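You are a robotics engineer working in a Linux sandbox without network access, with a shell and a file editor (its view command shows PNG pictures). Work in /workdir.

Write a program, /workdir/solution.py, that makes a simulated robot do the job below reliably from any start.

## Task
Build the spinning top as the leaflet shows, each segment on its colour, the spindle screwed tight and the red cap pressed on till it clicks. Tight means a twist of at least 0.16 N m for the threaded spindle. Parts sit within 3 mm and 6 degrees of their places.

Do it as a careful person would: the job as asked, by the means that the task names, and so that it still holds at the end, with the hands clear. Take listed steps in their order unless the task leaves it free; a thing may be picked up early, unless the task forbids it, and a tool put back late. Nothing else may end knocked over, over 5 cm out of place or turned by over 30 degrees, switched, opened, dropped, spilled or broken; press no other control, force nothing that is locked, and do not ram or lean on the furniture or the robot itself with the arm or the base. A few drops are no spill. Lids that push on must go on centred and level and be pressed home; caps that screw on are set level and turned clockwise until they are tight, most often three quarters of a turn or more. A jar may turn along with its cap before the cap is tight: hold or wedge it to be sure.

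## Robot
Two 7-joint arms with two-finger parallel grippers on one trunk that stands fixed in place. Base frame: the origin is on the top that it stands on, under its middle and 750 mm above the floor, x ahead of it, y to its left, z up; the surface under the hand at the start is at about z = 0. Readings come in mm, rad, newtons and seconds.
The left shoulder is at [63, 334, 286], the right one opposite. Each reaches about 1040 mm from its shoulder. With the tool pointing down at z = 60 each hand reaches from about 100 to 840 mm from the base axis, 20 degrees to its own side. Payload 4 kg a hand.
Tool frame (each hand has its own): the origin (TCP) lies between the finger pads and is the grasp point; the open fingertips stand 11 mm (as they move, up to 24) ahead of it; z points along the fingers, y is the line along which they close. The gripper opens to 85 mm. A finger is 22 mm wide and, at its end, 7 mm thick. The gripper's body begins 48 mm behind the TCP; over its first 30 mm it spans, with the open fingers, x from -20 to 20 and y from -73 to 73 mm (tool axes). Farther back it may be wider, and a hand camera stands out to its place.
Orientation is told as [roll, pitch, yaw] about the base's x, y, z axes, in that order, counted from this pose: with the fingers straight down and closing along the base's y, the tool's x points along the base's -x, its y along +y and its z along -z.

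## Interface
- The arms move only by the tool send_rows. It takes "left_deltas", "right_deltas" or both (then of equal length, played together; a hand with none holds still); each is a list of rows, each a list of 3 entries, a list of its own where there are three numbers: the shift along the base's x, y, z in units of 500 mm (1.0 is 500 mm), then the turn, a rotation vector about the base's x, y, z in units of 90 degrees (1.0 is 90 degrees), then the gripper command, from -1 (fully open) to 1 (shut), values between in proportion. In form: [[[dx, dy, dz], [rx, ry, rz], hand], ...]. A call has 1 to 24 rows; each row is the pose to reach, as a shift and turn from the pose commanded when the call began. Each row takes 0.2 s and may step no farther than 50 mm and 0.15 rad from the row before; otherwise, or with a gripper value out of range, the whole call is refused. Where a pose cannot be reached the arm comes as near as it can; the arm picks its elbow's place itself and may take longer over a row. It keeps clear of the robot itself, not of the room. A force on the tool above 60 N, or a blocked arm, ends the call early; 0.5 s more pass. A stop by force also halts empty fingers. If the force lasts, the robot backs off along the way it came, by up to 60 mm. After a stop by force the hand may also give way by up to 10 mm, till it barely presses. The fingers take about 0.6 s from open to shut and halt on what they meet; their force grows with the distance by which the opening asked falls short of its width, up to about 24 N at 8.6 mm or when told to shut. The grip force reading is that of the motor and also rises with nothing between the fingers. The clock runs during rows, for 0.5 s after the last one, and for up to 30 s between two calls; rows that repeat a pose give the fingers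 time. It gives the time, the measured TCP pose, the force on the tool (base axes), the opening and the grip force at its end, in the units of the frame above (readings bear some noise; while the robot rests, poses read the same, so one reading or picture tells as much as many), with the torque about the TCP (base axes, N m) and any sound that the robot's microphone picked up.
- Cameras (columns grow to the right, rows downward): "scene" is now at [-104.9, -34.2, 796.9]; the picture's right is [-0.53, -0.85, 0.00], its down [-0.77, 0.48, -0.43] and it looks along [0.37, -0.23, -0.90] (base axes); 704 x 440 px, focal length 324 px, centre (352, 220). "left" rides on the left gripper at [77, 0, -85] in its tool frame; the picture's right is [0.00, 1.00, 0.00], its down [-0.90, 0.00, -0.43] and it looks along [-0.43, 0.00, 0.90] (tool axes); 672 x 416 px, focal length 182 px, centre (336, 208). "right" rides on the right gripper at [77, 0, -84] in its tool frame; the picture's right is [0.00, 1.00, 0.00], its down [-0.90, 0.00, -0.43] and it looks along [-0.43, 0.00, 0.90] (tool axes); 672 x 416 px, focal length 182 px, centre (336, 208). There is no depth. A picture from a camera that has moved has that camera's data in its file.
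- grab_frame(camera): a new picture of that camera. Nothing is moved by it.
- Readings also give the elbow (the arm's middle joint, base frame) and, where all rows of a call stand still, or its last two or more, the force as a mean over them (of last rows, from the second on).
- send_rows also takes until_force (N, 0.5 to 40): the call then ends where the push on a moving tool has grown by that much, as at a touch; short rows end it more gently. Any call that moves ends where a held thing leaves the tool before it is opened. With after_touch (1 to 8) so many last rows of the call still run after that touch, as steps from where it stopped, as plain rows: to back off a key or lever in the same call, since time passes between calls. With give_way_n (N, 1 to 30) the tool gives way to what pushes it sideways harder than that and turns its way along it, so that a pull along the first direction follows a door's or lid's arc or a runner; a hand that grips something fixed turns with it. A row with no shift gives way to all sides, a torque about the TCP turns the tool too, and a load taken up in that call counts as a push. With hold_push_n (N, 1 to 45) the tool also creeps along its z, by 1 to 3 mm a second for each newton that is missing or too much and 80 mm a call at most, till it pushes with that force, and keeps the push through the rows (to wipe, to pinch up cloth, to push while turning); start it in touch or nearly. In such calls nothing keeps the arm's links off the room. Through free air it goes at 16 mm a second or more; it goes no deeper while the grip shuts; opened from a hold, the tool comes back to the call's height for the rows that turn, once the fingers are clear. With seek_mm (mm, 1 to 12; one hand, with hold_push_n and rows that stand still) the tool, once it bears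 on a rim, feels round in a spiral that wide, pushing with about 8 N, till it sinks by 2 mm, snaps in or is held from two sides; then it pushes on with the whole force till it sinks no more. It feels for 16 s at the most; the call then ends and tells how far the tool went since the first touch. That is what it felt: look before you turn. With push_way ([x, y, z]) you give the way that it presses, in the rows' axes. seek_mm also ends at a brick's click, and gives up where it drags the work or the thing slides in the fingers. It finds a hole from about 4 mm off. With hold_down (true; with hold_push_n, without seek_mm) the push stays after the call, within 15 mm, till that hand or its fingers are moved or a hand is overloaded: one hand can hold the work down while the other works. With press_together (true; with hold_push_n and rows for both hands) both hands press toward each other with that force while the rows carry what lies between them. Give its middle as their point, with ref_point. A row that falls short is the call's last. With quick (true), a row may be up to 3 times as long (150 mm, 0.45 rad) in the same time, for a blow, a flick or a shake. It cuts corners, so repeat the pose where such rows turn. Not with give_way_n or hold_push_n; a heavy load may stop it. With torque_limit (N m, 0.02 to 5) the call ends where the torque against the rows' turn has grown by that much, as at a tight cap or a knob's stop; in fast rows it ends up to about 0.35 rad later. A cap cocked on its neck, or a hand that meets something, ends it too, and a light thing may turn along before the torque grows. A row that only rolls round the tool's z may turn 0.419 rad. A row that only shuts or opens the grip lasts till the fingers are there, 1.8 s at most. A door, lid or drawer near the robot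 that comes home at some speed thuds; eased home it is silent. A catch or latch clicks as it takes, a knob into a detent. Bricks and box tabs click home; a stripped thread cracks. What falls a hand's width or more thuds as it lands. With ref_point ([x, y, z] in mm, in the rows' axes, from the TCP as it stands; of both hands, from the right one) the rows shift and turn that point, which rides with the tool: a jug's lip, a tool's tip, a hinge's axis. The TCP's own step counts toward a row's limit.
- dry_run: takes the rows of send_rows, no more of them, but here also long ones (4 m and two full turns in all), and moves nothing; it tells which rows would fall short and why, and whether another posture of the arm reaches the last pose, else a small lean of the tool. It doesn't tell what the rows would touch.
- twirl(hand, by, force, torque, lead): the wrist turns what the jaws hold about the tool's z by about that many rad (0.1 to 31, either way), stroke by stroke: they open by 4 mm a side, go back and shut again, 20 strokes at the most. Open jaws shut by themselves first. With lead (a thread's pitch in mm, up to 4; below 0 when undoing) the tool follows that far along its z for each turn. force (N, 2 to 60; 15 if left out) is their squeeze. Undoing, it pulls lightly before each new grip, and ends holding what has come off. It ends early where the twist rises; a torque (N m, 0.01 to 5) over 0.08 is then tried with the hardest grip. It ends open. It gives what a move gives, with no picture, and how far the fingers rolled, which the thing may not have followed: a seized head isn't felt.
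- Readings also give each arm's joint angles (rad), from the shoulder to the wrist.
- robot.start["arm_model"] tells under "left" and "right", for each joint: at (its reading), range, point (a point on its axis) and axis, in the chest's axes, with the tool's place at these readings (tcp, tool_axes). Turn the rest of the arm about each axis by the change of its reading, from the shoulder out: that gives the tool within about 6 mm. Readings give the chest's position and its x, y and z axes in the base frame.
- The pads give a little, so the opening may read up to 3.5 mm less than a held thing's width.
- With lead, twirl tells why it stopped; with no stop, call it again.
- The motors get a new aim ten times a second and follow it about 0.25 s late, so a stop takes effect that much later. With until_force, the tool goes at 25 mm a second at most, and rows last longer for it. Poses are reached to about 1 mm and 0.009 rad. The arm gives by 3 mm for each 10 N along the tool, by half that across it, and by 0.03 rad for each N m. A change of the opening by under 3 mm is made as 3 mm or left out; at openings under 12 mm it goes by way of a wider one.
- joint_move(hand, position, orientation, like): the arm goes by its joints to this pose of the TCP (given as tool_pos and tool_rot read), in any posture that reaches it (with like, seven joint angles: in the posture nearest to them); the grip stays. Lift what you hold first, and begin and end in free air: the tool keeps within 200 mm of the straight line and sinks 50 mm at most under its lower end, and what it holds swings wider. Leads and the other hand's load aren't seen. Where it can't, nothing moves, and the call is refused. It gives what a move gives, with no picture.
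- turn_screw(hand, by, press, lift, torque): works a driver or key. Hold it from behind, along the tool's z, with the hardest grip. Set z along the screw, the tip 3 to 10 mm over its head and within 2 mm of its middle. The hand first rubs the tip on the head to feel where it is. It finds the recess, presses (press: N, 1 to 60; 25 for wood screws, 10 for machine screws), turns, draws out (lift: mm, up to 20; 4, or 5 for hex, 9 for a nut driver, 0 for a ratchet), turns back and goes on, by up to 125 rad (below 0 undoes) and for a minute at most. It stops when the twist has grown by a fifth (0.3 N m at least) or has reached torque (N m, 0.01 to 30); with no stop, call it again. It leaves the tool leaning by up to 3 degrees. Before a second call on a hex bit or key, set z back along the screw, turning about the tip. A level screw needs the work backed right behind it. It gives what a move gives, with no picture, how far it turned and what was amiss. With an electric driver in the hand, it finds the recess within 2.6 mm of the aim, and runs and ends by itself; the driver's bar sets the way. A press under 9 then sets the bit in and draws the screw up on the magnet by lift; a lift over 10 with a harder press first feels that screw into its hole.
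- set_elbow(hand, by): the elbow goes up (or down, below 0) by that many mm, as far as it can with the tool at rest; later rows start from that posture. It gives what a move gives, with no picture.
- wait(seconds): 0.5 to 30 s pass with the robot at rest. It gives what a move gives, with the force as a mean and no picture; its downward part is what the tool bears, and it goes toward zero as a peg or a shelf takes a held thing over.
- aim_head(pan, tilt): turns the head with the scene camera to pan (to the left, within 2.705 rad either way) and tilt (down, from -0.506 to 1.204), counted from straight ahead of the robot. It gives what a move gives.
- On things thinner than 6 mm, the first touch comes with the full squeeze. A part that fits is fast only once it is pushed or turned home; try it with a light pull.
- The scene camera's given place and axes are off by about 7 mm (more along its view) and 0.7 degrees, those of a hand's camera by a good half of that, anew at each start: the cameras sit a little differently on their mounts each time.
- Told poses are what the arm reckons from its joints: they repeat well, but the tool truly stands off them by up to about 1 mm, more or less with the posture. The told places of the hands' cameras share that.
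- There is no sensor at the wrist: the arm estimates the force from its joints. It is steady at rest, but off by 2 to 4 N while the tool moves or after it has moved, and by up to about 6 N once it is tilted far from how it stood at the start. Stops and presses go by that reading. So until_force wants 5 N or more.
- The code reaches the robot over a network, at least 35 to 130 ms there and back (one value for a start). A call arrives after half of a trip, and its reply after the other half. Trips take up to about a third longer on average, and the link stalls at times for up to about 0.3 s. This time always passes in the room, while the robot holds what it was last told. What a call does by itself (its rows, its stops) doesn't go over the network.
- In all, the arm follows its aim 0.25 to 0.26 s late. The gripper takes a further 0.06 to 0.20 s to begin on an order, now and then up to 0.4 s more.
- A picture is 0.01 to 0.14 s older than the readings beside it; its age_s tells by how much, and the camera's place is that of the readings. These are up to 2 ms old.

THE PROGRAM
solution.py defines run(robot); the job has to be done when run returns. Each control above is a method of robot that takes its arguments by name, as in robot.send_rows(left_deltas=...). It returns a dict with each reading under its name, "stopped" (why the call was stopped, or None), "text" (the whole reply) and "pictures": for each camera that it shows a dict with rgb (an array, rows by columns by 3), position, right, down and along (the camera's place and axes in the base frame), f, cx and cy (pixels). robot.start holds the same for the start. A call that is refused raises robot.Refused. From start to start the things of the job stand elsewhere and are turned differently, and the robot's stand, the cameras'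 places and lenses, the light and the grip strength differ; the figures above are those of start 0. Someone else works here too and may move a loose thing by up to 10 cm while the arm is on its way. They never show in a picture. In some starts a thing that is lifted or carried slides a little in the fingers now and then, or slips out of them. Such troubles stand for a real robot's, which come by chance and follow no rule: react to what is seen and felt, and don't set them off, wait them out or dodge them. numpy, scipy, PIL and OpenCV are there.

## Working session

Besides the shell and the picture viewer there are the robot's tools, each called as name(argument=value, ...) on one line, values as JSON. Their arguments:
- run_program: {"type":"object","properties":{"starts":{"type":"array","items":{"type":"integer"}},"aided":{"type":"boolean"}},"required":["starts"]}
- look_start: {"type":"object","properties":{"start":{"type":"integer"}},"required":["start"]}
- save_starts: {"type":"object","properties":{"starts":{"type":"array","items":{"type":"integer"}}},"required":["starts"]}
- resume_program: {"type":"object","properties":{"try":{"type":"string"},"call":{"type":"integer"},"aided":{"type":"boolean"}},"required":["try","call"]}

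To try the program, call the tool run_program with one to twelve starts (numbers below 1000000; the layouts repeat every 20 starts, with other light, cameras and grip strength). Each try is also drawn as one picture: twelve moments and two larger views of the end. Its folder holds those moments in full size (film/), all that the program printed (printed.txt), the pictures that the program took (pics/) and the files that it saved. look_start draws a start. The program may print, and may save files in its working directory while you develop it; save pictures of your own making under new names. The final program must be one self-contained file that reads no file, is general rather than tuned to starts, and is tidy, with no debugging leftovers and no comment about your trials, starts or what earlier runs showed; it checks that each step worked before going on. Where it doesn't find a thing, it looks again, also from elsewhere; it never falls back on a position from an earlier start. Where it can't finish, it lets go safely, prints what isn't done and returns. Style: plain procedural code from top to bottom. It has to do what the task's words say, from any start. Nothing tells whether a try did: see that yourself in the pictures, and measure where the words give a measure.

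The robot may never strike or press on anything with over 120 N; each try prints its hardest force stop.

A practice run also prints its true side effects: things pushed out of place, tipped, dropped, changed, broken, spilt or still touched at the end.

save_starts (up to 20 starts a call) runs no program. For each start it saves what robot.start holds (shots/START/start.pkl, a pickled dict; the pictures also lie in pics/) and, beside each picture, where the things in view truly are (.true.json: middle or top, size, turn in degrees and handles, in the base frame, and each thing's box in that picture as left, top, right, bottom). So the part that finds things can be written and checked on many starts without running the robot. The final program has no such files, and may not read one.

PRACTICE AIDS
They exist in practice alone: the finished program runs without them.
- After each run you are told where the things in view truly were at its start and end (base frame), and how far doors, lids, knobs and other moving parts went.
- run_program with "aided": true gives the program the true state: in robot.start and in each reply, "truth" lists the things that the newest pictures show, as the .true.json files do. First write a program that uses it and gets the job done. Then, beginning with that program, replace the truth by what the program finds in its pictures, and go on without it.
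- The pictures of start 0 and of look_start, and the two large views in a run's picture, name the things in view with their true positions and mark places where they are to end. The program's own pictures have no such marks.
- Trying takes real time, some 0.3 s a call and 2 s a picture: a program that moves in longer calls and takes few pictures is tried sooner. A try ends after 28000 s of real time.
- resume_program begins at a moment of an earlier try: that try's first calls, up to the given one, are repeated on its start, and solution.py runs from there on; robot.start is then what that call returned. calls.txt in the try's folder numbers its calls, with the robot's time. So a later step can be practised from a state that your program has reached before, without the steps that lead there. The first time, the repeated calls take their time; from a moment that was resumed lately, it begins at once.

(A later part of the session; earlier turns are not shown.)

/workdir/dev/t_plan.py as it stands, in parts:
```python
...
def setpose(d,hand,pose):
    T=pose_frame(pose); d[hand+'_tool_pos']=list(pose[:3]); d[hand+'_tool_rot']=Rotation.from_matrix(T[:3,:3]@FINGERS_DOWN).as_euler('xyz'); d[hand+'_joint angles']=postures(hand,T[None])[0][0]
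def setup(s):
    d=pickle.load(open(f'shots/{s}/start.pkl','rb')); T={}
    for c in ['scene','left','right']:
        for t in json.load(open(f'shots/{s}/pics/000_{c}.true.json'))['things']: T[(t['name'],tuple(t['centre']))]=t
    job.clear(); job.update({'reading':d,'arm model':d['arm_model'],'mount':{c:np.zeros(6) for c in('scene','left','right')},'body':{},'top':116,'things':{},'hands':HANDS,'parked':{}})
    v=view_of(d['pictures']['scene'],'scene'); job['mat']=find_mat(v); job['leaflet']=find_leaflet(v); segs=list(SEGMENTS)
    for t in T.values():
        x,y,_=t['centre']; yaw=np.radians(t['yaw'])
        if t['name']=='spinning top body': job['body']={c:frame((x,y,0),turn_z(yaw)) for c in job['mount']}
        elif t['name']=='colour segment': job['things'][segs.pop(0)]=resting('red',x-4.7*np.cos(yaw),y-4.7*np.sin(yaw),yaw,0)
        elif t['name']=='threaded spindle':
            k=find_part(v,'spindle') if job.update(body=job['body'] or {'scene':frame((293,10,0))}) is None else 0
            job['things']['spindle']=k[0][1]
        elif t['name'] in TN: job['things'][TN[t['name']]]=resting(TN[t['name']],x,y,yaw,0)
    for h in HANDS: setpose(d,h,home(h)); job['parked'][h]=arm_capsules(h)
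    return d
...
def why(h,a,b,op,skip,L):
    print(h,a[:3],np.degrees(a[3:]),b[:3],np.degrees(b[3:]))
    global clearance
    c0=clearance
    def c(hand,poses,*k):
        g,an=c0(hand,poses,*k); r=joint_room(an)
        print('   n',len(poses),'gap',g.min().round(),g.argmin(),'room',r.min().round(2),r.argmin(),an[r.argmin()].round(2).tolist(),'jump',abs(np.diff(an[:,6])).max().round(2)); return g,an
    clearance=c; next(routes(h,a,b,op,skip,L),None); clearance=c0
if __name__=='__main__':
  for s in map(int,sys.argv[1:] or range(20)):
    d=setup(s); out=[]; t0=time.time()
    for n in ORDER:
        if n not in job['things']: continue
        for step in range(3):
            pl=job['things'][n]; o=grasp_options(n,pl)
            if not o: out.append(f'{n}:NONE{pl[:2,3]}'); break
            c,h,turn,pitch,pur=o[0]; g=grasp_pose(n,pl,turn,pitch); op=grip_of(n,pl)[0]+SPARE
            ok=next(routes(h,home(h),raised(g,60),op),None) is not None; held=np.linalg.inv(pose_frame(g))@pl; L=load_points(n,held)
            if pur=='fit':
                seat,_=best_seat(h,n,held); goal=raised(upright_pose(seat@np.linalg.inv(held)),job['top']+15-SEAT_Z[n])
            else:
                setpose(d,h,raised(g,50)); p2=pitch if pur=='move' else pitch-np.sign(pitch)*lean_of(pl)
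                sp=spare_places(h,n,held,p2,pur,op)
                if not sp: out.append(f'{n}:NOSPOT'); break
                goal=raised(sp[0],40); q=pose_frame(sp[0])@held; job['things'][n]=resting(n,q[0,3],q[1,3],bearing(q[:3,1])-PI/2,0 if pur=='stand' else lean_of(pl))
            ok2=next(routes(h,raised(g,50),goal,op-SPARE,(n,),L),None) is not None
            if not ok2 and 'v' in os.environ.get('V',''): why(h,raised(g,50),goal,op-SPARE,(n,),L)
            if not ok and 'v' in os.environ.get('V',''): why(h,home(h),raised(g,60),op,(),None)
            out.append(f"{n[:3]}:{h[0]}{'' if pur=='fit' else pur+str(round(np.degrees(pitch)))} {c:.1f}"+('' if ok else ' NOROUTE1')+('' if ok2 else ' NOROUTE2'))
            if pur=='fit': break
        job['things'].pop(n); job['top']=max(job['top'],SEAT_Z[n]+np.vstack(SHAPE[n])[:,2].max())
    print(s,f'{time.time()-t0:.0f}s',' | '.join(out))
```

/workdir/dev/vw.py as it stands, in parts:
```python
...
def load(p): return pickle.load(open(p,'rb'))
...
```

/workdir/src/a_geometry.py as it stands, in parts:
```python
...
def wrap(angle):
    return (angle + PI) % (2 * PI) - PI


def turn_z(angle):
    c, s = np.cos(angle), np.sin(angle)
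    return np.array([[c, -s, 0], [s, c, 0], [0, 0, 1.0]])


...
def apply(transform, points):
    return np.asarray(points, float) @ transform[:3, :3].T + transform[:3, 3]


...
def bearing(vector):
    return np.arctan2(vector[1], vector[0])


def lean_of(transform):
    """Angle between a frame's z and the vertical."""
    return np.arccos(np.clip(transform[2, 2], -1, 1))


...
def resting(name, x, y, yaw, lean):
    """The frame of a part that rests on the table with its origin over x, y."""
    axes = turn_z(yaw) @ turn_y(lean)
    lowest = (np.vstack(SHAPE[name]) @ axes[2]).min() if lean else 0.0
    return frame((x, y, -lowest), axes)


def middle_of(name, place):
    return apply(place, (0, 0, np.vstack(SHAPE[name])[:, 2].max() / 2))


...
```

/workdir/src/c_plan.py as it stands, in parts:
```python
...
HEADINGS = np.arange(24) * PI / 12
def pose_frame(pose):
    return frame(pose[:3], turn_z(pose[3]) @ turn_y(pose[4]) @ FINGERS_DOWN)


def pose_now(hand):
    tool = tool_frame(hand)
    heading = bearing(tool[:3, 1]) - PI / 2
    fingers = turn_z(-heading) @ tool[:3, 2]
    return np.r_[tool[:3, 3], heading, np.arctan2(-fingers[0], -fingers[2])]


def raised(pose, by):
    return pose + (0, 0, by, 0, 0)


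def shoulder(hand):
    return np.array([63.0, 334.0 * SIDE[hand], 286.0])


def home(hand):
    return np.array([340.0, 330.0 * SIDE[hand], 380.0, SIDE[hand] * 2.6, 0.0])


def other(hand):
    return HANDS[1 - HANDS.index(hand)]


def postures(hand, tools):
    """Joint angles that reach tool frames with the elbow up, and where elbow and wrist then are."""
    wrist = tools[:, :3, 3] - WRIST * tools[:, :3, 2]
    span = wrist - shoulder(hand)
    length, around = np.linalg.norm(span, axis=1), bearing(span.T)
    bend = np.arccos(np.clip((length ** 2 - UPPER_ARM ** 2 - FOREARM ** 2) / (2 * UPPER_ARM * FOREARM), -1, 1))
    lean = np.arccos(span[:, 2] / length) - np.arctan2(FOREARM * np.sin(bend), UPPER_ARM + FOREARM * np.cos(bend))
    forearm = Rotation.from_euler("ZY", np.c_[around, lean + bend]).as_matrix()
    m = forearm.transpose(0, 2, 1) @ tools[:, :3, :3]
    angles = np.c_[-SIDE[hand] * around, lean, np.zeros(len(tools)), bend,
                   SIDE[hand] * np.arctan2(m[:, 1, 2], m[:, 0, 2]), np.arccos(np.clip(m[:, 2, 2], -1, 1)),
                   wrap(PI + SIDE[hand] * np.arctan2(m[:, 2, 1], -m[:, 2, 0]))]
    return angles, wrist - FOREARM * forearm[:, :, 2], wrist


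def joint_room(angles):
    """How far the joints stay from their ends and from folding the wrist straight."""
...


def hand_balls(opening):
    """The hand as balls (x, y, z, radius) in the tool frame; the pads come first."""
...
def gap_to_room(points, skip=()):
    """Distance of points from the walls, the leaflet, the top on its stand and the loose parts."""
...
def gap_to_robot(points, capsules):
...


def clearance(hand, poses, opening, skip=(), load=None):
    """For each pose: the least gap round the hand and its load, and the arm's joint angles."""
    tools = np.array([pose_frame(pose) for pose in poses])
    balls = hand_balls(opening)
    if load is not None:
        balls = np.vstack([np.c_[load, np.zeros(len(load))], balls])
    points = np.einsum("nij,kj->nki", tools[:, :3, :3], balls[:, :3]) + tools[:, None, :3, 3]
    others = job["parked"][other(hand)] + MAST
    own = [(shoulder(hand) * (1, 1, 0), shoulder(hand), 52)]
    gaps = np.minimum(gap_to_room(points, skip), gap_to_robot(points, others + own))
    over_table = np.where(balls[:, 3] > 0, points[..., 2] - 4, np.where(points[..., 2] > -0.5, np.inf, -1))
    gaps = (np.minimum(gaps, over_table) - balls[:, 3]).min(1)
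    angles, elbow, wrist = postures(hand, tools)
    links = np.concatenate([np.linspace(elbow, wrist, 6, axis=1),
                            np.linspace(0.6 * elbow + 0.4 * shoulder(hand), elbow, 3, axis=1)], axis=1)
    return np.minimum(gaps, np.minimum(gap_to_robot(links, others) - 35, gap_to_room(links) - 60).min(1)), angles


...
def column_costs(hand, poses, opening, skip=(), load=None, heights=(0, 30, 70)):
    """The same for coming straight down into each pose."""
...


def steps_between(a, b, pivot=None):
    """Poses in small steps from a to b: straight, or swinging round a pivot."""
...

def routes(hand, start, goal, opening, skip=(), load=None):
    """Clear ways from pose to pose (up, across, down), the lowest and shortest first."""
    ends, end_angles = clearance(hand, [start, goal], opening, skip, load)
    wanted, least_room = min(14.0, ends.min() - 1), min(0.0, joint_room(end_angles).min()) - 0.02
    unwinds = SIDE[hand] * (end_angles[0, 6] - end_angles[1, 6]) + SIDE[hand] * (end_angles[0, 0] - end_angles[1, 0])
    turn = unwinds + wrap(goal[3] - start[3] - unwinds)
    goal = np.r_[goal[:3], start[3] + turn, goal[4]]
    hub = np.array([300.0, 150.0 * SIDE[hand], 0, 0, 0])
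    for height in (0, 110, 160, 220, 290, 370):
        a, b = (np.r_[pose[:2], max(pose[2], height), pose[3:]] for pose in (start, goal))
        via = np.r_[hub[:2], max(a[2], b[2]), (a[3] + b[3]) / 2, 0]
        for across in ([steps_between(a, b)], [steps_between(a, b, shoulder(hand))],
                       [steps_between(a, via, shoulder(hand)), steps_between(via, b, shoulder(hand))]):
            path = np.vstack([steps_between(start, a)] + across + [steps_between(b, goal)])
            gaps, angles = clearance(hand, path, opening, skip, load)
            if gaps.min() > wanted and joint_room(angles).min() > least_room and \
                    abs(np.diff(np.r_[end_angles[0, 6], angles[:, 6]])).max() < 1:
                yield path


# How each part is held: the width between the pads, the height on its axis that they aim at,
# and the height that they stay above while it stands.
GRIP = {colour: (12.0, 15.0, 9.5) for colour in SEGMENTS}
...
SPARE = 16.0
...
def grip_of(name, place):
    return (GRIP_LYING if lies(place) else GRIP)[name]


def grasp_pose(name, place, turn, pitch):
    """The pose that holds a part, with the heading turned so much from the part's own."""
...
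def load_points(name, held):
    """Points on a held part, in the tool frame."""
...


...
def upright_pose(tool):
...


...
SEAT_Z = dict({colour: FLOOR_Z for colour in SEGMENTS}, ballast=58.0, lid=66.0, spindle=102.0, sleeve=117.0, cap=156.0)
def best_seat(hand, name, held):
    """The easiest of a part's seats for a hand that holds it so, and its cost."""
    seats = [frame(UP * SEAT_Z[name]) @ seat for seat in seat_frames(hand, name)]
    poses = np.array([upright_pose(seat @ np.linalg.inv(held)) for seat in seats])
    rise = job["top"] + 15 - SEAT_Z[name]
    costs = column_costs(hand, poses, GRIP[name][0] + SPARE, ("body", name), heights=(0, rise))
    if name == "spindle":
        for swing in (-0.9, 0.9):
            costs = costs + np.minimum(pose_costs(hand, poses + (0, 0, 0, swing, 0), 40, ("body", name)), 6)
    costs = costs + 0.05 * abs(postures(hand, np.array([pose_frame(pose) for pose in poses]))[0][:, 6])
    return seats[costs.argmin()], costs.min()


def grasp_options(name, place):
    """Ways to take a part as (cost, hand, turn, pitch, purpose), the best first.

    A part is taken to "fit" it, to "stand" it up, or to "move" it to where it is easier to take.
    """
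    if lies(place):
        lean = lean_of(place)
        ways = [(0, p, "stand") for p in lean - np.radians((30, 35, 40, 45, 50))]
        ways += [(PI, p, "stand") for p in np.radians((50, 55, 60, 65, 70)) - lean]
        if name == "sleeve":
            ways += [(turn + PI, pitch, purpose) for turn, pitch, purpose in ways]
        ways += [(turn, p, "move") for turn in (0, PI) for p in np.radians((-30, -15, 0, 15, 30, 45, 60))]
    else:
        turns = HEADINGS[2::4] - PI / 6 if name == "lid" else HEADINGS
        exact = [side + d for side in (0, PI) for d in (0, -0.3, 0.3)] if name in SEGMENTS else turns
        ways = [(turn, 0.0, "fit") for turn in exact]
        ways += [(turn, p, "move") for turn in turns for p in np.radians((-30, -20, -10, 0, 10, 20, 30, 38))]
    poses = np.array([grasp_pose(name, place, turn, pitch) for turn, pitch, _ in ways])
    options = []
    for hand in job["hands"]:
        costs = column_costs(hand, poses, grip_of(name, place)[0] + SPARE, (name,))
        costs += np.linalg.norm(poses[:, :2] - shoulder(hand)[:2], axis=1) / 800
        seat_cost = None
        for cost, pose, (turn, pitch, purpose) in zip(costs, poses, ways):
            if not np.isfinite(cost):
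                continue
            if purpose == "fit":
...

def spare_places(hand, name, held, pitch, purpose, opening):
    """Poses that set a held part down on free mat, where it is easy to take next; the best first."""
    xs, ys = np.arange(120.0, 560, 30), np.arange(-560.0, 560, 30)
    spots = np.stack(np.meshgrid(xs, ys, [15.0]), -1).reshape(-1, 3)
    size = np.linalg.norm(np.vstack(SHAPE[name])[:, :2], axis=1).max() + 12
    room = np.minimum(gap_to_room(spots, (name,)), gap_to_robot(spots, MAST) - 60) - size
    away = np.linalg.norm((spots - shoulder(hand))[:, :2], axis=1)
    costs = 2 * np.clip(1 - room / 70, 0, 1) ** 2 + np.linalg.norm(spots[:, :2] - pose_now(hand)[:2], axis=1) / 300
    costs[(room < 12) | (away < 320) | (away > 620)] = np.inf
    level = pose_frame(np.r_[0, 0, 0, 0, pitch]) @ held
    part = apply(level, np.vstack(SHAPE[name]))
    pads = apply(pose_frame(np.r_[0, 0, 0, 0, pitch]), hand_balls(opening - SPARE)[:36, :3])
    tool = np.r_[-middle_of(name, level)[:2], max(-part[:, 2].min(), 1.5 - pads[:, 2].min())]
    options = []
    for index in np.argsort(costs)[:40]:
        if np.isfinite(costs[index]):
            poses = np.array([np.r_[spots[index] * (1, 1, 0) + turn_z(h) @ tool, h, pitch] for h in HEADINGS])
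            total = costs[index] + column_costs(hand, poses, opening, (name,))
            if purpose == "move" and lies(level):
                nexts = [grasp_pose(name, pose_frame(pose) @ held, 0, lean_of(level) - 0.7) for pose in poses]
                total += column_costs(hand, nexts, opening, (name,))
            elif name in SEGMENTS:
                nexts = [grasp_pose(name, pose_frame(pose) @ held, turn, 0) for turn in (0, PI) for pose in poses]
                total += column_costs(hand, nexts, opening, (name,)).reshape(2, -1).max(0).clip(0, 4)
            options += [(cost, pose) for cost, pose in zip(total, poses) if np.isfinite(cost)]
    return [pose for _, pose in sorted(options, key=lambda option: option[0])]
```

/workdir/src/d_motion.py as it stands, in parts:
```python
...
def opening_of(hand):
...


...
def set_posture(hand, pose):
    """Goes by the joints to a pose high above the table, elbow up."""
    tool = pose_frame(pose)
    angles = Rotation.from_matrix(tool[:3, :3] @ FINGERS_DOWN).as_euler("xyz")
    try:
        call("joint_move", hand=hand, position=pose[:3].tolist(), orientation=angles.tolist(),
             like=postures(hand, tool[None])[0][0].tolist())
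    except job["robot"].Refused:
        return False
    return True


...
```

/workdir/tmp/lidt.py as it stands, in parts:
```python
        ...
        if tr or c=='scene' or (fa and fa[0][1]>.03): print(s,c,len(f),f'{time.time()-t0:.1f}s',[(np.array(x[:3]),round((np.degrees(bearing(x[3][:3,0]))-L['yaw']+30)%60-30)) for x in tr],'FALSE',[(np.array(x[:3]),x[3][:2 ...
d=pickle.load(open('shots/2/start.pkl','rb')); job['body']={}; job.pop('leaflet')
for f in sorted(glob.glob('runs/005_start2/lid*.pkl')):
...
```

```bash
cd /workdir; python3 - <<'E'
s=open('src/c_plan.py').read()
s=s.replace('''def home(hand):
    return np.array([340.0, 330.0 * SIDE[hand], 380.0, SIDE[hand] * 2.6, 0.0])
''','''def station(hand, outward, radius, z):
    """A pose round the arm's own base, so far to its own side, with the camera facing the base."""
    around = SIDE[hand] * outward
    return np.r_[shoulder(hand)[:2] + radius * np.array([np.cos(around), np.sin(around)]), z, around + PI, 0.0]


def home(hand):
    """Where a hand waits: to its own side, as far as the wall allows."""
    room = job["mat"][3] - 170 - shoulder("left")[1] if hand == "left" else np.inf
    return station(hand, np.arcsin(np.clip(room / 290, -0.15, 0.7)), 290.0, 380.0)
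''')
a=s.index('def routes'); b=s.index('# How each part is held')
s=s[:a]+'''def routes(hand, start, goal, opening, skip=(), load=None):
    """Clear ways from pose to pose (up, across, down), the lowest and shortest first."""
    ends, end_angles = clearance(hand, [start, goal], opening, skip, load)
    least_room = min(0.0, joint_room(end_angles).min()) - 0.02
    unwinds = SIDE[hand] * (end_angles[0, 6] - end_angles[1, 6] + end_angles[0, 0] - end_angles[1, 0])
    turn = wrap(goal[3] - start[3] - unwinds)
    turns = [unwinds + turn] + [unwinds + turn - np.sign(turn) * 2 * PI] * int(abs(turn) > 1)
    for wanted, height in [(14, z) for z in (0, 110, 160, 220, 290, 370)] + [(2, z) for z in (160, 220, 290)]:
        for turn in turns:
            end = np.r_[goal[:3], start[3] + turn, goal[4]]
            a, b = (np.r_[pose[:2], max(pose[2], height), pose[3:]] for pose in (start, end))
            via = np.r_[320.0, 150.0 * SIDE[hand], max(a[2], b[2]), (a[3] + b[3]) / 2, 0]
            for across in ([steps_between(a, b)], [steps_between(a, b, shoulder(hand))],
                           [steps_between(a, via, shoulder(hand)), steps_between(via, b, shoulder(hand))]):
                path = np.vstack([steps_between(start, a)] + across + [steps_between(b, end)])
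                gaps, angles = clearance(hand, path, opening, skip, load)
                if gaps.min() > min(wanted, ends.min() - 1) and joint_room(angles).min() > least_room and \\
                        abs(np.diff(np.r_[end_angles[0, 6], angles[:, 6]])).max() < 1:
                    yield path


'''+s[b:]
a=s.index('def spare_places')
s=s[:a]+'''def set_down(name, place):
    """How a part comes to rest that is let go of in this frame just over the table."""
    lean = min(RESTS[name], key=lambda rest: abs(rest - lean_of(place)))
    yaw = bearing(place[:3, 2]) if lean else bearing(place[:3, 0])
    return resting(name, place[0, 3], place[1, 3], yaw, lean)


def spare_places(hand, name, held, pitch):
    """Poses that set a held part down on free mat, where it is easy to take next; the best first."""
    xs, ys = np.arange(120.0, 560, 30), np.arange(-620.0, 620, 30)
    spots = np.stack(np.meshgrid(xs, ys, [15.0]), -1).reshape(-1, 3)
    size = np.linalg.norm(np.vstack(SHAPE[name])[:, :2], axis=1).max() + 12
    room = np.minimum(gap_to_room(spots, (name,)), gap_to_robot(spots, MAST) - 60) - size
    away = {side: np.linalg.norm((spots - shoulder(side))[:, :2], axis=1) for side in HANDS}
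    costs = 2 * np.clip(1 - room / 70, 0, 1) ** 2 + np.linalg.norm(spots[:, :2] - pose_now(hand)[:2], axis=1) / 300
    costs[(room < 12) | (away[hand] < 290) | (away[hand] > 680) | (away[other(hand)] < 200)] = np.inf
    tool, width = pose_frame(np.r_[0, 0, 0, 0, pitch]), opening_of(hand)
    part, pads = apply(tool @ held, np.vstack(SHAPE[name])), apply(tool, hand_balls(width)[:36, :3])
    offset = np.r_[-middle_of(name, tool @ held)[:2], max(-part[:, 2].min(), 1.5 - pads[:, 2].min())]
    options = []
    for index in np.argsort(costs)[:min(90, np.isfinite(costs).sum())]:
        poses = np.array([np.r_[spots[index] * (1, 1, 0) + turn_z(h) @ offset, h, pitch] for h in HEADINGS])
        totals = costs[index] + column_costs(hand, poses, width + SPARE, (name,), load_points(name, held))
        options += [(totals[i], poses[i]) for i in np.argsort(totals)[:12:4] if np.isfinite(totals[i])]
    ranked = []
    for cost, pose in sorted(options, key=lambda option: option[0])[:45]:
        nexts = grasp_options(name, set_down(name, pose_frame(pose) @ held), onward=True)
        ranked.append((cost + (nexts[0][0] if nexts else 20), pose))
        if sum(total < cost + 1.5 for total, _ in ranked) >= 4:
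            break
    return [pose for _, pose in sorted(ranked, key=lambda option: option[0])]
'''
s=s.replace('def grasp_options(name, place):','def grasp_options(name, place, onward=False):')
s=s.replace('''    poses = np.array([grasp_pose(name, place, turn, pitch) for turn, pitch, _ in ways])
''','''    ways = [way for way in ways if not (onward and way[2] == "move")]
    poses = np.array([grasp_pose(name, place, turn, pitch) for turn, pitch, _ in ways])
''')
s=s.replace('''to where it is easier to take.
''','''to where it is easier to take;
    onward leaves out the last.
''')
s=s.replace('''    over_table = np.where(balls[:, 3] > 0, points[..., 2] - 4, np.where(points[..., 2] > -0.5, np.inf, -1))''','''    over_table = np.where(balls[:, 3] > 0, points[..., 2] - 4, np.where(points[..., 2] > -1.5, np.inf, -1))''')
open('src/c_plan.py','w').write(s)
s=open('dev/t_plan.py').read()
a=s.index("if __name__")
s=s[:a]+'''if __name__=='__main__':
  for s in map(int,sys.argv[1:] or range(20)):
    d=setup(s); out=[]; t0=time.time()
    for n in ORDER:
        if n not in job['things']: continue
        for step in range(4):
            pl=job['things'][n]; op=grip_of(n,pl)[0]+SPARE
            for k,(c,h,turn,pitch,pur) in enumerate(grasp_options(n,pl)):
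                g=grasp_pose(n,pl,turn,pitch)
                if next(routes(h,home(h),raised(g,60),op),None) is not None: break
            else: out.append(f'{n}:NONE{pl[:2,3]}'); break
            held=np.linalg.inv(pose_frame(g))@pl; L=load_points(n,held); ok2=True; j=0
            if pur=='fit':
                seat,_=best_seat(h,n,held); goal=raised(upright_pose(seat@np.linalg.inv(held)),job['top']+15-SEAT_Z[n])
                ok2=next(routes(h,raised(g,50),goal,op-SPARE,(n,),L),None) is not None
            else:
                setpose(d,h,raised(g,50)); d[h+'_grip_width']=op-SPARE; p2=pitch if pur=='move' else pitch-np.sign(pitch)*lean_of(pl)
                for j,sp in enumerate(spare_places(h,n,held,p2)):
                    if next(routes(h,raised(g,50),raised(sp,40),op-SPARE,(n,),L),None) is not None: break
                else: out.append(f'{n}:NOSPOT'); break
                job['things'][n]=set_down(n,pose_frame(sp)@held)
            out.append(f"{n[:3]}:{h[0]}{'' if pur=='fit' else pur+str(round(np.degrees(pitch)))} {c:.1f}"+(f' skip{k}' if k else '')+(f' spot{j}' if j else '')+('' if ok2 else ' NOROUTE2'))
            if pur=='fit': break
        job['things'].pop(n); job['top']=max(job['top'],SEAT_Z[n]+np.vstack(SHAPE[n])[:,2].max())
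    print(s,job['body']['scene'][:2,3],f'{time.time()-t0:.0f}s',' | '.join(out))
'''
open('dev/t_plan.py','w').write(s)
E
export OMP_NUM_THREADS=1; (python3 dev/t_plan.py 0 1 2 3 4 5 6 7 8 9 > tmp/p1.txt 2>&1 &) ; python3 dev/t_plan.py 10 11 12 13 14 15 16 17 18 19 > tmp/p2.txt 2>&1; sleep 20; cat tmp/p1.txt tmp/p2.txt
```

```text
0 [ 293. -190.] 6s bal:l 0.6 | red:rmove-10 5.6 | red:r 1.7 | yel:l 0.8 | blu:l 0.7 | lid:r 1.7 | spi:rmove0 5.7 | spi:rstand-30 0.7 | spi:r 2.0 | sle:r 1.1 | cap:r 0.9
1 [293. -40.] 4s bal:r 0.8 | red:l 0.7 | yel:r 0.8 | blu:r 1.5 | lid:l 0.7 | spi:rstand-30 0.6 spot1 | spi:r 1.4 | sle:r 0.5 | cap:lmove-20 6.4 | cap:l 0.9
2 [293.  10.] 3s bal:l 0.7 | red:l 0.7 | yel:r 2.8 | blu:r 0.7 | lid:r 0.7 | spi:lstand-30 0.8 | spi:l 0.7 | sle:r 1.0 | cap:r 1.5
3 [293. 110.] 6s bal:l 2.1 | red:lmove-30 6.3 | red:l 1.1 | yel:r 1.3 | blu:r 1.5 | lid:r 0.5 | spi:lmove0 5.8 | spi:rstand-30 0.6 | spi:r 0.6 | sle:l 0.7 | cap:l 1.6
4 [243. 110.] 4s bal:r 0.8 | red:l 0.8 | yel:r 2.3 | blu:r 3.0 | lid:r 0.6 | spi:rmove-15 5.8 | spi:lstand-30 1.1 | spi:r 0.7 | sle:l 0.8 | cap:l 0.9
5 [293. 110.] 4s bal:l 1.0 | red:r 1.0 | yel:l 0.8 | blu:lmove-20 5.7 | blu:l 1.2 | lid:r 0.6 | spi:lstand-30 1.0 | spi:r 0.6 | sle:l 0.6 | cap:l 0.8
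6 [293.  60.] 4s bal:r 2.9 | red:l 1.3 | yel:r 2.1 | blu:r 0.9 | lid:r 0.6 | spi:lmove0 6.0 | spi:rstand-30 0.5 | spi:r 0.7 | sle:l 0.7 | cap:l 0.7
7 [243.  60.] 6s bal:r 0.7 | red:r 0.7 | yel:r 0.9 | blu:lmove-30 6.1 | blu:l 1.3 | lid:l 0.6 | spi:rmove0 5.7 | spi:lstand-30 0.9 | spi:l 0.7 | sle:l 0.8 | cap:lmove-20 6.4 | cap:l 0.8
8 [243. 160.] 4s bal:r 3.0 | red:l 3.0 | yel:r 0.7 | lid:l 1.6 | spindle:NOSPOT | sle:r 0.8 | cap:l 1.1
9 [293.  10.] 4s bal:r 0.6 | red:r 0.6 | yel:r 0.8 | blu:l 1.7 | lid:l 0.6 | spi:lmove0 5.8 | spi:rstand-30 0.5 spot1 | spi:r 0.8 | sle:l 0.9 | cap:l 0.9
10 [143.  10.] 3s bal:r 0.6 | red:r 0.8 | yel:r 3.2 | blu:r 1.0 | lid:rmove-20 5.8 | lid:r 0.8 | spi:lstand-30 0.7 | spi:l 0.9 | sle:l 2.6 | cap:l 1.0
11 [293. -90.] 3s bal:r 1.0 | red:r 1.0 | yel:r 0.6 | blu:l 0.6 | lid:l 0.7 | spi:rstand-30 0.6 | spi:r 0.6 | sle:l 0.8 | cap:r 1.5
12 [293.  10.] 4s bal:l 0.6 | red:l 1.0 | yel:l 1.0 | blu:r 1.0 | lid:l 0.7 | spindle:NOSPOT | sle:l 0.8 | cap:l 0.9
13 [293. -90.] 4s bal:l 0.6 | red:l 0.6 | yel:r 1.5 | blu:l 1.2 | lid:r 2.3 | spi:lmove-15 6.0 | spi:rstand-35 0.5 | spi:l 0.6 | cap:l 0.9
14 [293. 110.] 3s bal:r 0.8 | red:r 0.8 | yel:l 1.3 | blu:r 2.3 | lid:r 0.5 | spi:rstand-35 0.5 | spi:r 0.6 | sle:r 0.7 | cap:r 0.6
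15 [293. 210.] 4s bal:r 0.6 | red:lmove-30 6.7 | red:l 1.4 | yel:l 1.5 | blu:r 3.5 | lid:r 0.6 | spi:rstand-30 1.0 | spi:r 0.6 | sle:l 1.1 | cap:l 0.9
16 [293.  10.] 5s bal:rmove-20 6.3 | bal:r 0.9 | red:r 0.9 | yel:l 0.7 | blu:l 0.9 | lid:r 0.8 | spi:rstand-35 0.7 | spi:r 0.7 | sle:l 0.6 | cap:l 0.8
17 [293. 110.] 5s bal:lmove-20 5.7 | bal:l 0.9 | red:r 1.2 | yel:l 1.2 | blu:r 1.6 | lid:l 0.7 | spi:rstand-30 0.5 | spi:r 0.6 | sle:l 0.6 | cap:l 0.8
18 [293. -40.] 2s bal:r 0.6 | red:r 0.7 | yel:l 0.7 | blu:l 0.6 | lid:l 0.6 | spi:rstand-30 0.7 | spi:r 0.7 | sle:l 0.7 | cap:r 2.2
19 [293.  10.] 5s bal:r 0.6 | red:l 0.5 | yel:l 2.1 | blu:r 0.8 | lid:l 0.6 | spi:lmove0 5.7 | spi:rstand-30 0.5 | spi:r 0.7 | sle:rmove-20 5.7 | sle:r 0.9 | cap:l 1.4
```

```bash
cd /workdir; cat > tmp/dbg.py <<'E'
import sys; A=sys.argv[1:]; 
exec(open('dev/t_plan.py').read().split("if __name__")[0])
for s in (8,12):
    d=setup(s); n='spindle'
    for k in ORDER[:5]: job['things'].pop(k,None)
    pl=job['things'][n]; op=25; print(pl[:3,3],np.degrees(bearing(pl[:3,2])),job['things'].keys(),job['mat'],job['leaflet'])
    print([(round(c,1),h,round(t,1),round(p,1),u) for c,h,t,p,u in grasp_options(n,pl)[:8]])
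    c,h,turn,pitch,pur=grasp_options(n,pl)[0]; g=grasp_pose(n,pl,turn,pitch); held=np.linalg.inv(pose_frame(g))@pl; L=load_points(n,held)
    setpose(d,h,raised(g,50)); d[h+'_grip_width']=op-SPARE; p2=pitch-np.sign(pitch)*lean_of(pl)
    sp=spare_places(h,n,held,p2); print(len(sp)); print(np.array(sp))
    for q in sp[:1]: why(h,raised(g,50),raised(q,40),9,(n,),L)
E
python3 tmp/dbg.py | awk '/^   n/{k++; if(k<9)print; next}{k=0;print}' | sed 's/np.float64//g'
```

```text
[ 276.1 -152.7   15.6] -59.19715755631782 dict_keys(['sleeve', 'spindle', 'cap']) [-110.  680. -450.  820.] [480.  190.   -0.1]
[((1.4), 'right', 3.1, (-0.5), 'stand'), ((1.5), 'right', 3.1, (-0.6), 'stand'), ((1.7), 'right', 3.1, (-0.7), 'stand'), ((2.3), 'right', 3.1, (-0.8), 'stand'), ((5.8), 'left', 3.1, (0.0), 'move'), ((6.0), 'left', 3.1, (-0.3), 'move'), ((6.3), 'left', 3.1, (0.3), 'move'), ((6.5), 'right', 3.1, (0.3), 'move')]
4
[[ 400.3 -164.7   40.4    2.9    1.2]
 [ 370.3 -164.7   40.4    2.9    1.2]
 [ 340.3 -164.7   40.4    2.9    1.2]
 [ 402.3 -249.8   40.4    2.6    1.2]]
right [ 298.3 -189.9   78.7] [120.8 -30. ] [ 400.3 -164.7   80.4] [165.  70.]
   n 2 gap 42.0 0 room 0.05 1 [1.34, 1.11, 0.0, 2.45, 1.68, 1.24, 2.71] jump 3.13
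   n 69 gap -5.0 45 room -0.33 44 [0.48, 0.84, 0.0, 1.57, -0.01, 1.35, 3.13] jump 6.24
   n 69 gap -4.0 45 room -0.33 44 [0.48, 0.84, 0.0, 1.57, -0.01, 1.35, 3.13] jump 6.24
   n 69 gap 26.0 53 room -0.33 45 [0.57, 0.7, 0.0, 1.77, 0.01, 1.1, -3.13] jump 6.23
   n 20 gap 42.0 0 room -0.33 14 [1.18, 0.72, 0.0, 2.41, 1.52, 0.83, -3.13] jump 6.16
   n 20 gap 42.0 0 room -0.32 14 [1.19, 0.72, 0.0, 2.41, 1.51, 0.83, -3.12] jump 6.16
   n 20 gap 42.0 0 room -0.3 14 [1.2, 0.7, 0.0, 2.41, 1.52, 0.82, -3.1] jump 6.15
   n 70 gap 17.0 47 room -0.33 45 [0.48, 0.79, 0.0, 1.56, -0.01, 1.41, 3.13] jump 6.23
[ 360.5 -395.2   15.6] 80.21409131831525 dict_keys(['sleeve', 'spindle', 'cap']) [ -40.  750. -600.  670.] [580.  -12.   -0.2]
[((0.6), 'right', 3.1, (-0.5), 'stand'), ((0.7), 'right', 3.1, (-0.6), 'stand'), ((0.9), 'right', 3.1, (-0.7), 'stand'), ((1.2), 'left', 3.1, (-0.5), 'stand'), ((1.3), 'left', 3.1, (-0.6), 'stand'), ((1.6), 'left', 3.1, (-0.7), 'stand'), ((2.0), 'left', 0, (0.9), 'stand'), ((2.2), 'right', 3.1, (-0.8), 'stand')]
4
[[ 405.6 -335.6   40.4    2.4    1.2]
 [ 465.6 -395.6   40.4    2.4    1.2]
 [ 340.3 -164.7   40.4    2.9    1.2]
 [ 324.7 -450.3   40.4    1.8    1.2]]
right [ 367.8 -352.5   78.7] [260.2 -30. ] [ 405.6 -335.6   80.4] [135.  70.]
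   n 2 gap 54.0 1 room 0.04 1 [0.98, 1.11, 0.0, 2.46, 1.55, 1.17, 2.68] jump 2.2
   n 43 gap 41.0 27 room -0.34 17 [-0.04, 0.53, 0.0, 2.04, -0.0, 0.76, 3.14] jump 6.22
   n 43 gap 42.0 27 room -0.34 17 [-0.04, 0.53, 0.0, 2.04, -0.0, 0.76, 3.14] jump 6.22
   n 44 gap 47.0 32 room -0.32 39 [0.9, 0.9, 0.0, 2.22, 1.17, 1.06, -3.12] jump 6.19
   n 28 gap 34.0 20 room -0.93 17 [-0.01, 0.59, 0.0, 2.82, 3.13, 0.89, 3.14] jump 6.25
   n 28 gap 34.0 20 room -0.93 17 [-0.02, 0.59, 0.0, 2.82, 3.13, 0.89, 3.14] jump 6.25
   n 29 gap 31.0 7 room -0.34 19 [0.76, 0.5, 0.0, 2.64, 2.17, 0.57, -3.14] jump 6.15
   n 44 gap 54.0 43 room -0.34 18 [-0.04, 0.47, 0.0, 2.01, -0.0, 0.86, 3.14] jump 6.22
```

```bash
cd /workdir; python3 - <<'E'
import pickle
d=pickle.load(open('shots/2/start.pkl','rb')); print(d['arm_model']['right']['range'])
s=open('src/c_plan.py').read()
s=s.replace('''[:45]:
        nexts''','''[:60]:
        if next(routes(hand, pose_now(hand), raised(pose, 40), width, (name,), load), None) is None:
            continue
        nexts''')
s=s.replace("width + SPARE, (name,), load_points(name, held))","width + SPARE, (name,), load)")
s=s.replace("    options = []\n    for index in np.argsort(costs)[:min(90","    options, load = [], load_points(name, held)\n    for index in np.argsort(costs)[:min(90")
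open('src/c_plan.py','w').write(s)
E
export OMP_NUM_THREADS=1; python3 dev/t_plan.py 8 12 1 9
```

```text
[[-3.05433, 3.05433], [-2.19911, 2.19911], [-3.05433, 3.05433], [0.03491, 2.53073], [-3.05433, 3.05433], [-2.04204, 2.04204], [-3.05433, 3.05433]]
8 [243. 160.] 6s bal:r 3.0 | red:l 3.0 | yel:r 0.7 | lid:l 1.6 | spindle:NOSPOT | sle:r 0.8 | cap:l 1.1
12 [293.  10.] 6s bal:l 0.6 | red:l 1.0 | yel:l 1.0 | blu:r 1.0 | lid:l 0.7 | spi:rstand-30 0.6 | spi:r 0.7 | sle:l 0.8 | cap:l 0.9
1 [293. -40.] 6s bal:r 0.8 | red:l 0.7 | yel:r 0.8 | blu:r 1.5 | lid:l 0.7 | spi:rstand-30 0.6 | spi:r 0.6 | sle:r 0.5 | cap:lmove-20 6.4 | cap:l 0.9
9 [293.  10.] 4s bal:r 0.6 | red:r 0.6 | yel:r 0.8 | blu:l 1.7 | lid:l 0.6 | spi:lmove0 5.8 | spi:rstand-30 0.5 | spi:r 0.8 | sle:l 0.9 | cap:l 0.9
```

```bash
cd /workdir; python3 - <<'E'
s=open('src/c_plan.py').read()
s=s.replace('''        options += [(totals[i], poses[i])''','''        sweep = np.linspace(raised(poses, 60) * (1, 1, 1, 1, 0), raised(poses, 60), 10).reshape(-1, 5)
        totals[joint_room(postures(hand, sweep)[0]).reshape(10, -1).min(0) < 0] = np.inf
        options += [(totals[i], poses[i])''')
s=s.replace('''def postures(hand, tools):
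    """Joint angles that reach tool frames with the elbow up, and where elbow and wrist then are."""
''','''def postures(hand, poses):
    """Joint angles that reach poses with the elbow up, and where elbow and wrist then are."""
    tools = np.array([pose_frame(pose) for pose in poses])
''')
s=s.replace("angles, elbow, wrist = postures(hand, tools)","angles, elbow, wrist = postures(hand, poses)")
s=s.replace("postures(hand, np.array([pose_frame(pose) for pose in poses]))","postures(hand, poses)")
open('src/c_plan.py','w').write(s)
s=open('src/d_motion.py').read()
s=s.replace("postures(hand, tool[None])","postures(hand, [pose])")
open('src/d_motion.py','w').write(s)
s=open('dev/t_plan.py').read()
s=s.replace("postures(hand,T[None])","postures(hand,[pose])")
open('dev/t_plan.py','w').write(s)
E
export OMP_NUM_THREADS=1; python3 dev/t_plan.py 8 12 1 9 16
```

```text
8 [243. 160.] 2s bal:r 3.0 | red:l 3.0 | yel:r 0.7 | lid:l 1.6 | spindle:NOSPOT | sle:r 0.8 | cap:l 1.1
12 [293.  10.] 3s bal:l 0.6 | red:l 1.0 | yel:l 1.0 | blu:r 1.0 | lid:l 0.7 | spi:rstand-30 0.6 | spi:r 0.7 | sle:l 0.8 | cap:l 0.9
1 [293. -40.] 5s bal:r 0.8 | red:l 0.7 | yel:r 0.8 | blu:r 1.5 | lid:l 0.7 | spi:rstand-30 0.6 | spi:r 0.6 | sle:r 0.5 | cap:lmove-20 6.4 | cap:l 0.9
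9 [293.  10.] 5s bal:r 0.6 | red:r 0.6 | yel:r 0.8 | blu:l 1.7 | lid:l 0.6 | spi:lmove0 5.8 | spi:rstand-30 0.5 | spi:r 0.8 | sle:l 0.9 | cap:l 0.9
16 [293.  10.] 6s bal:rmove-20 6.3 | bal:r 0.9 | red:r 0.9 | yel:l 0.7 | blu:l 0.9 | lid:r 0.8 | spi:rstand-35 0.7 | spi:r 0.7 | sle:l 0.6 | cap:l 0.8
```

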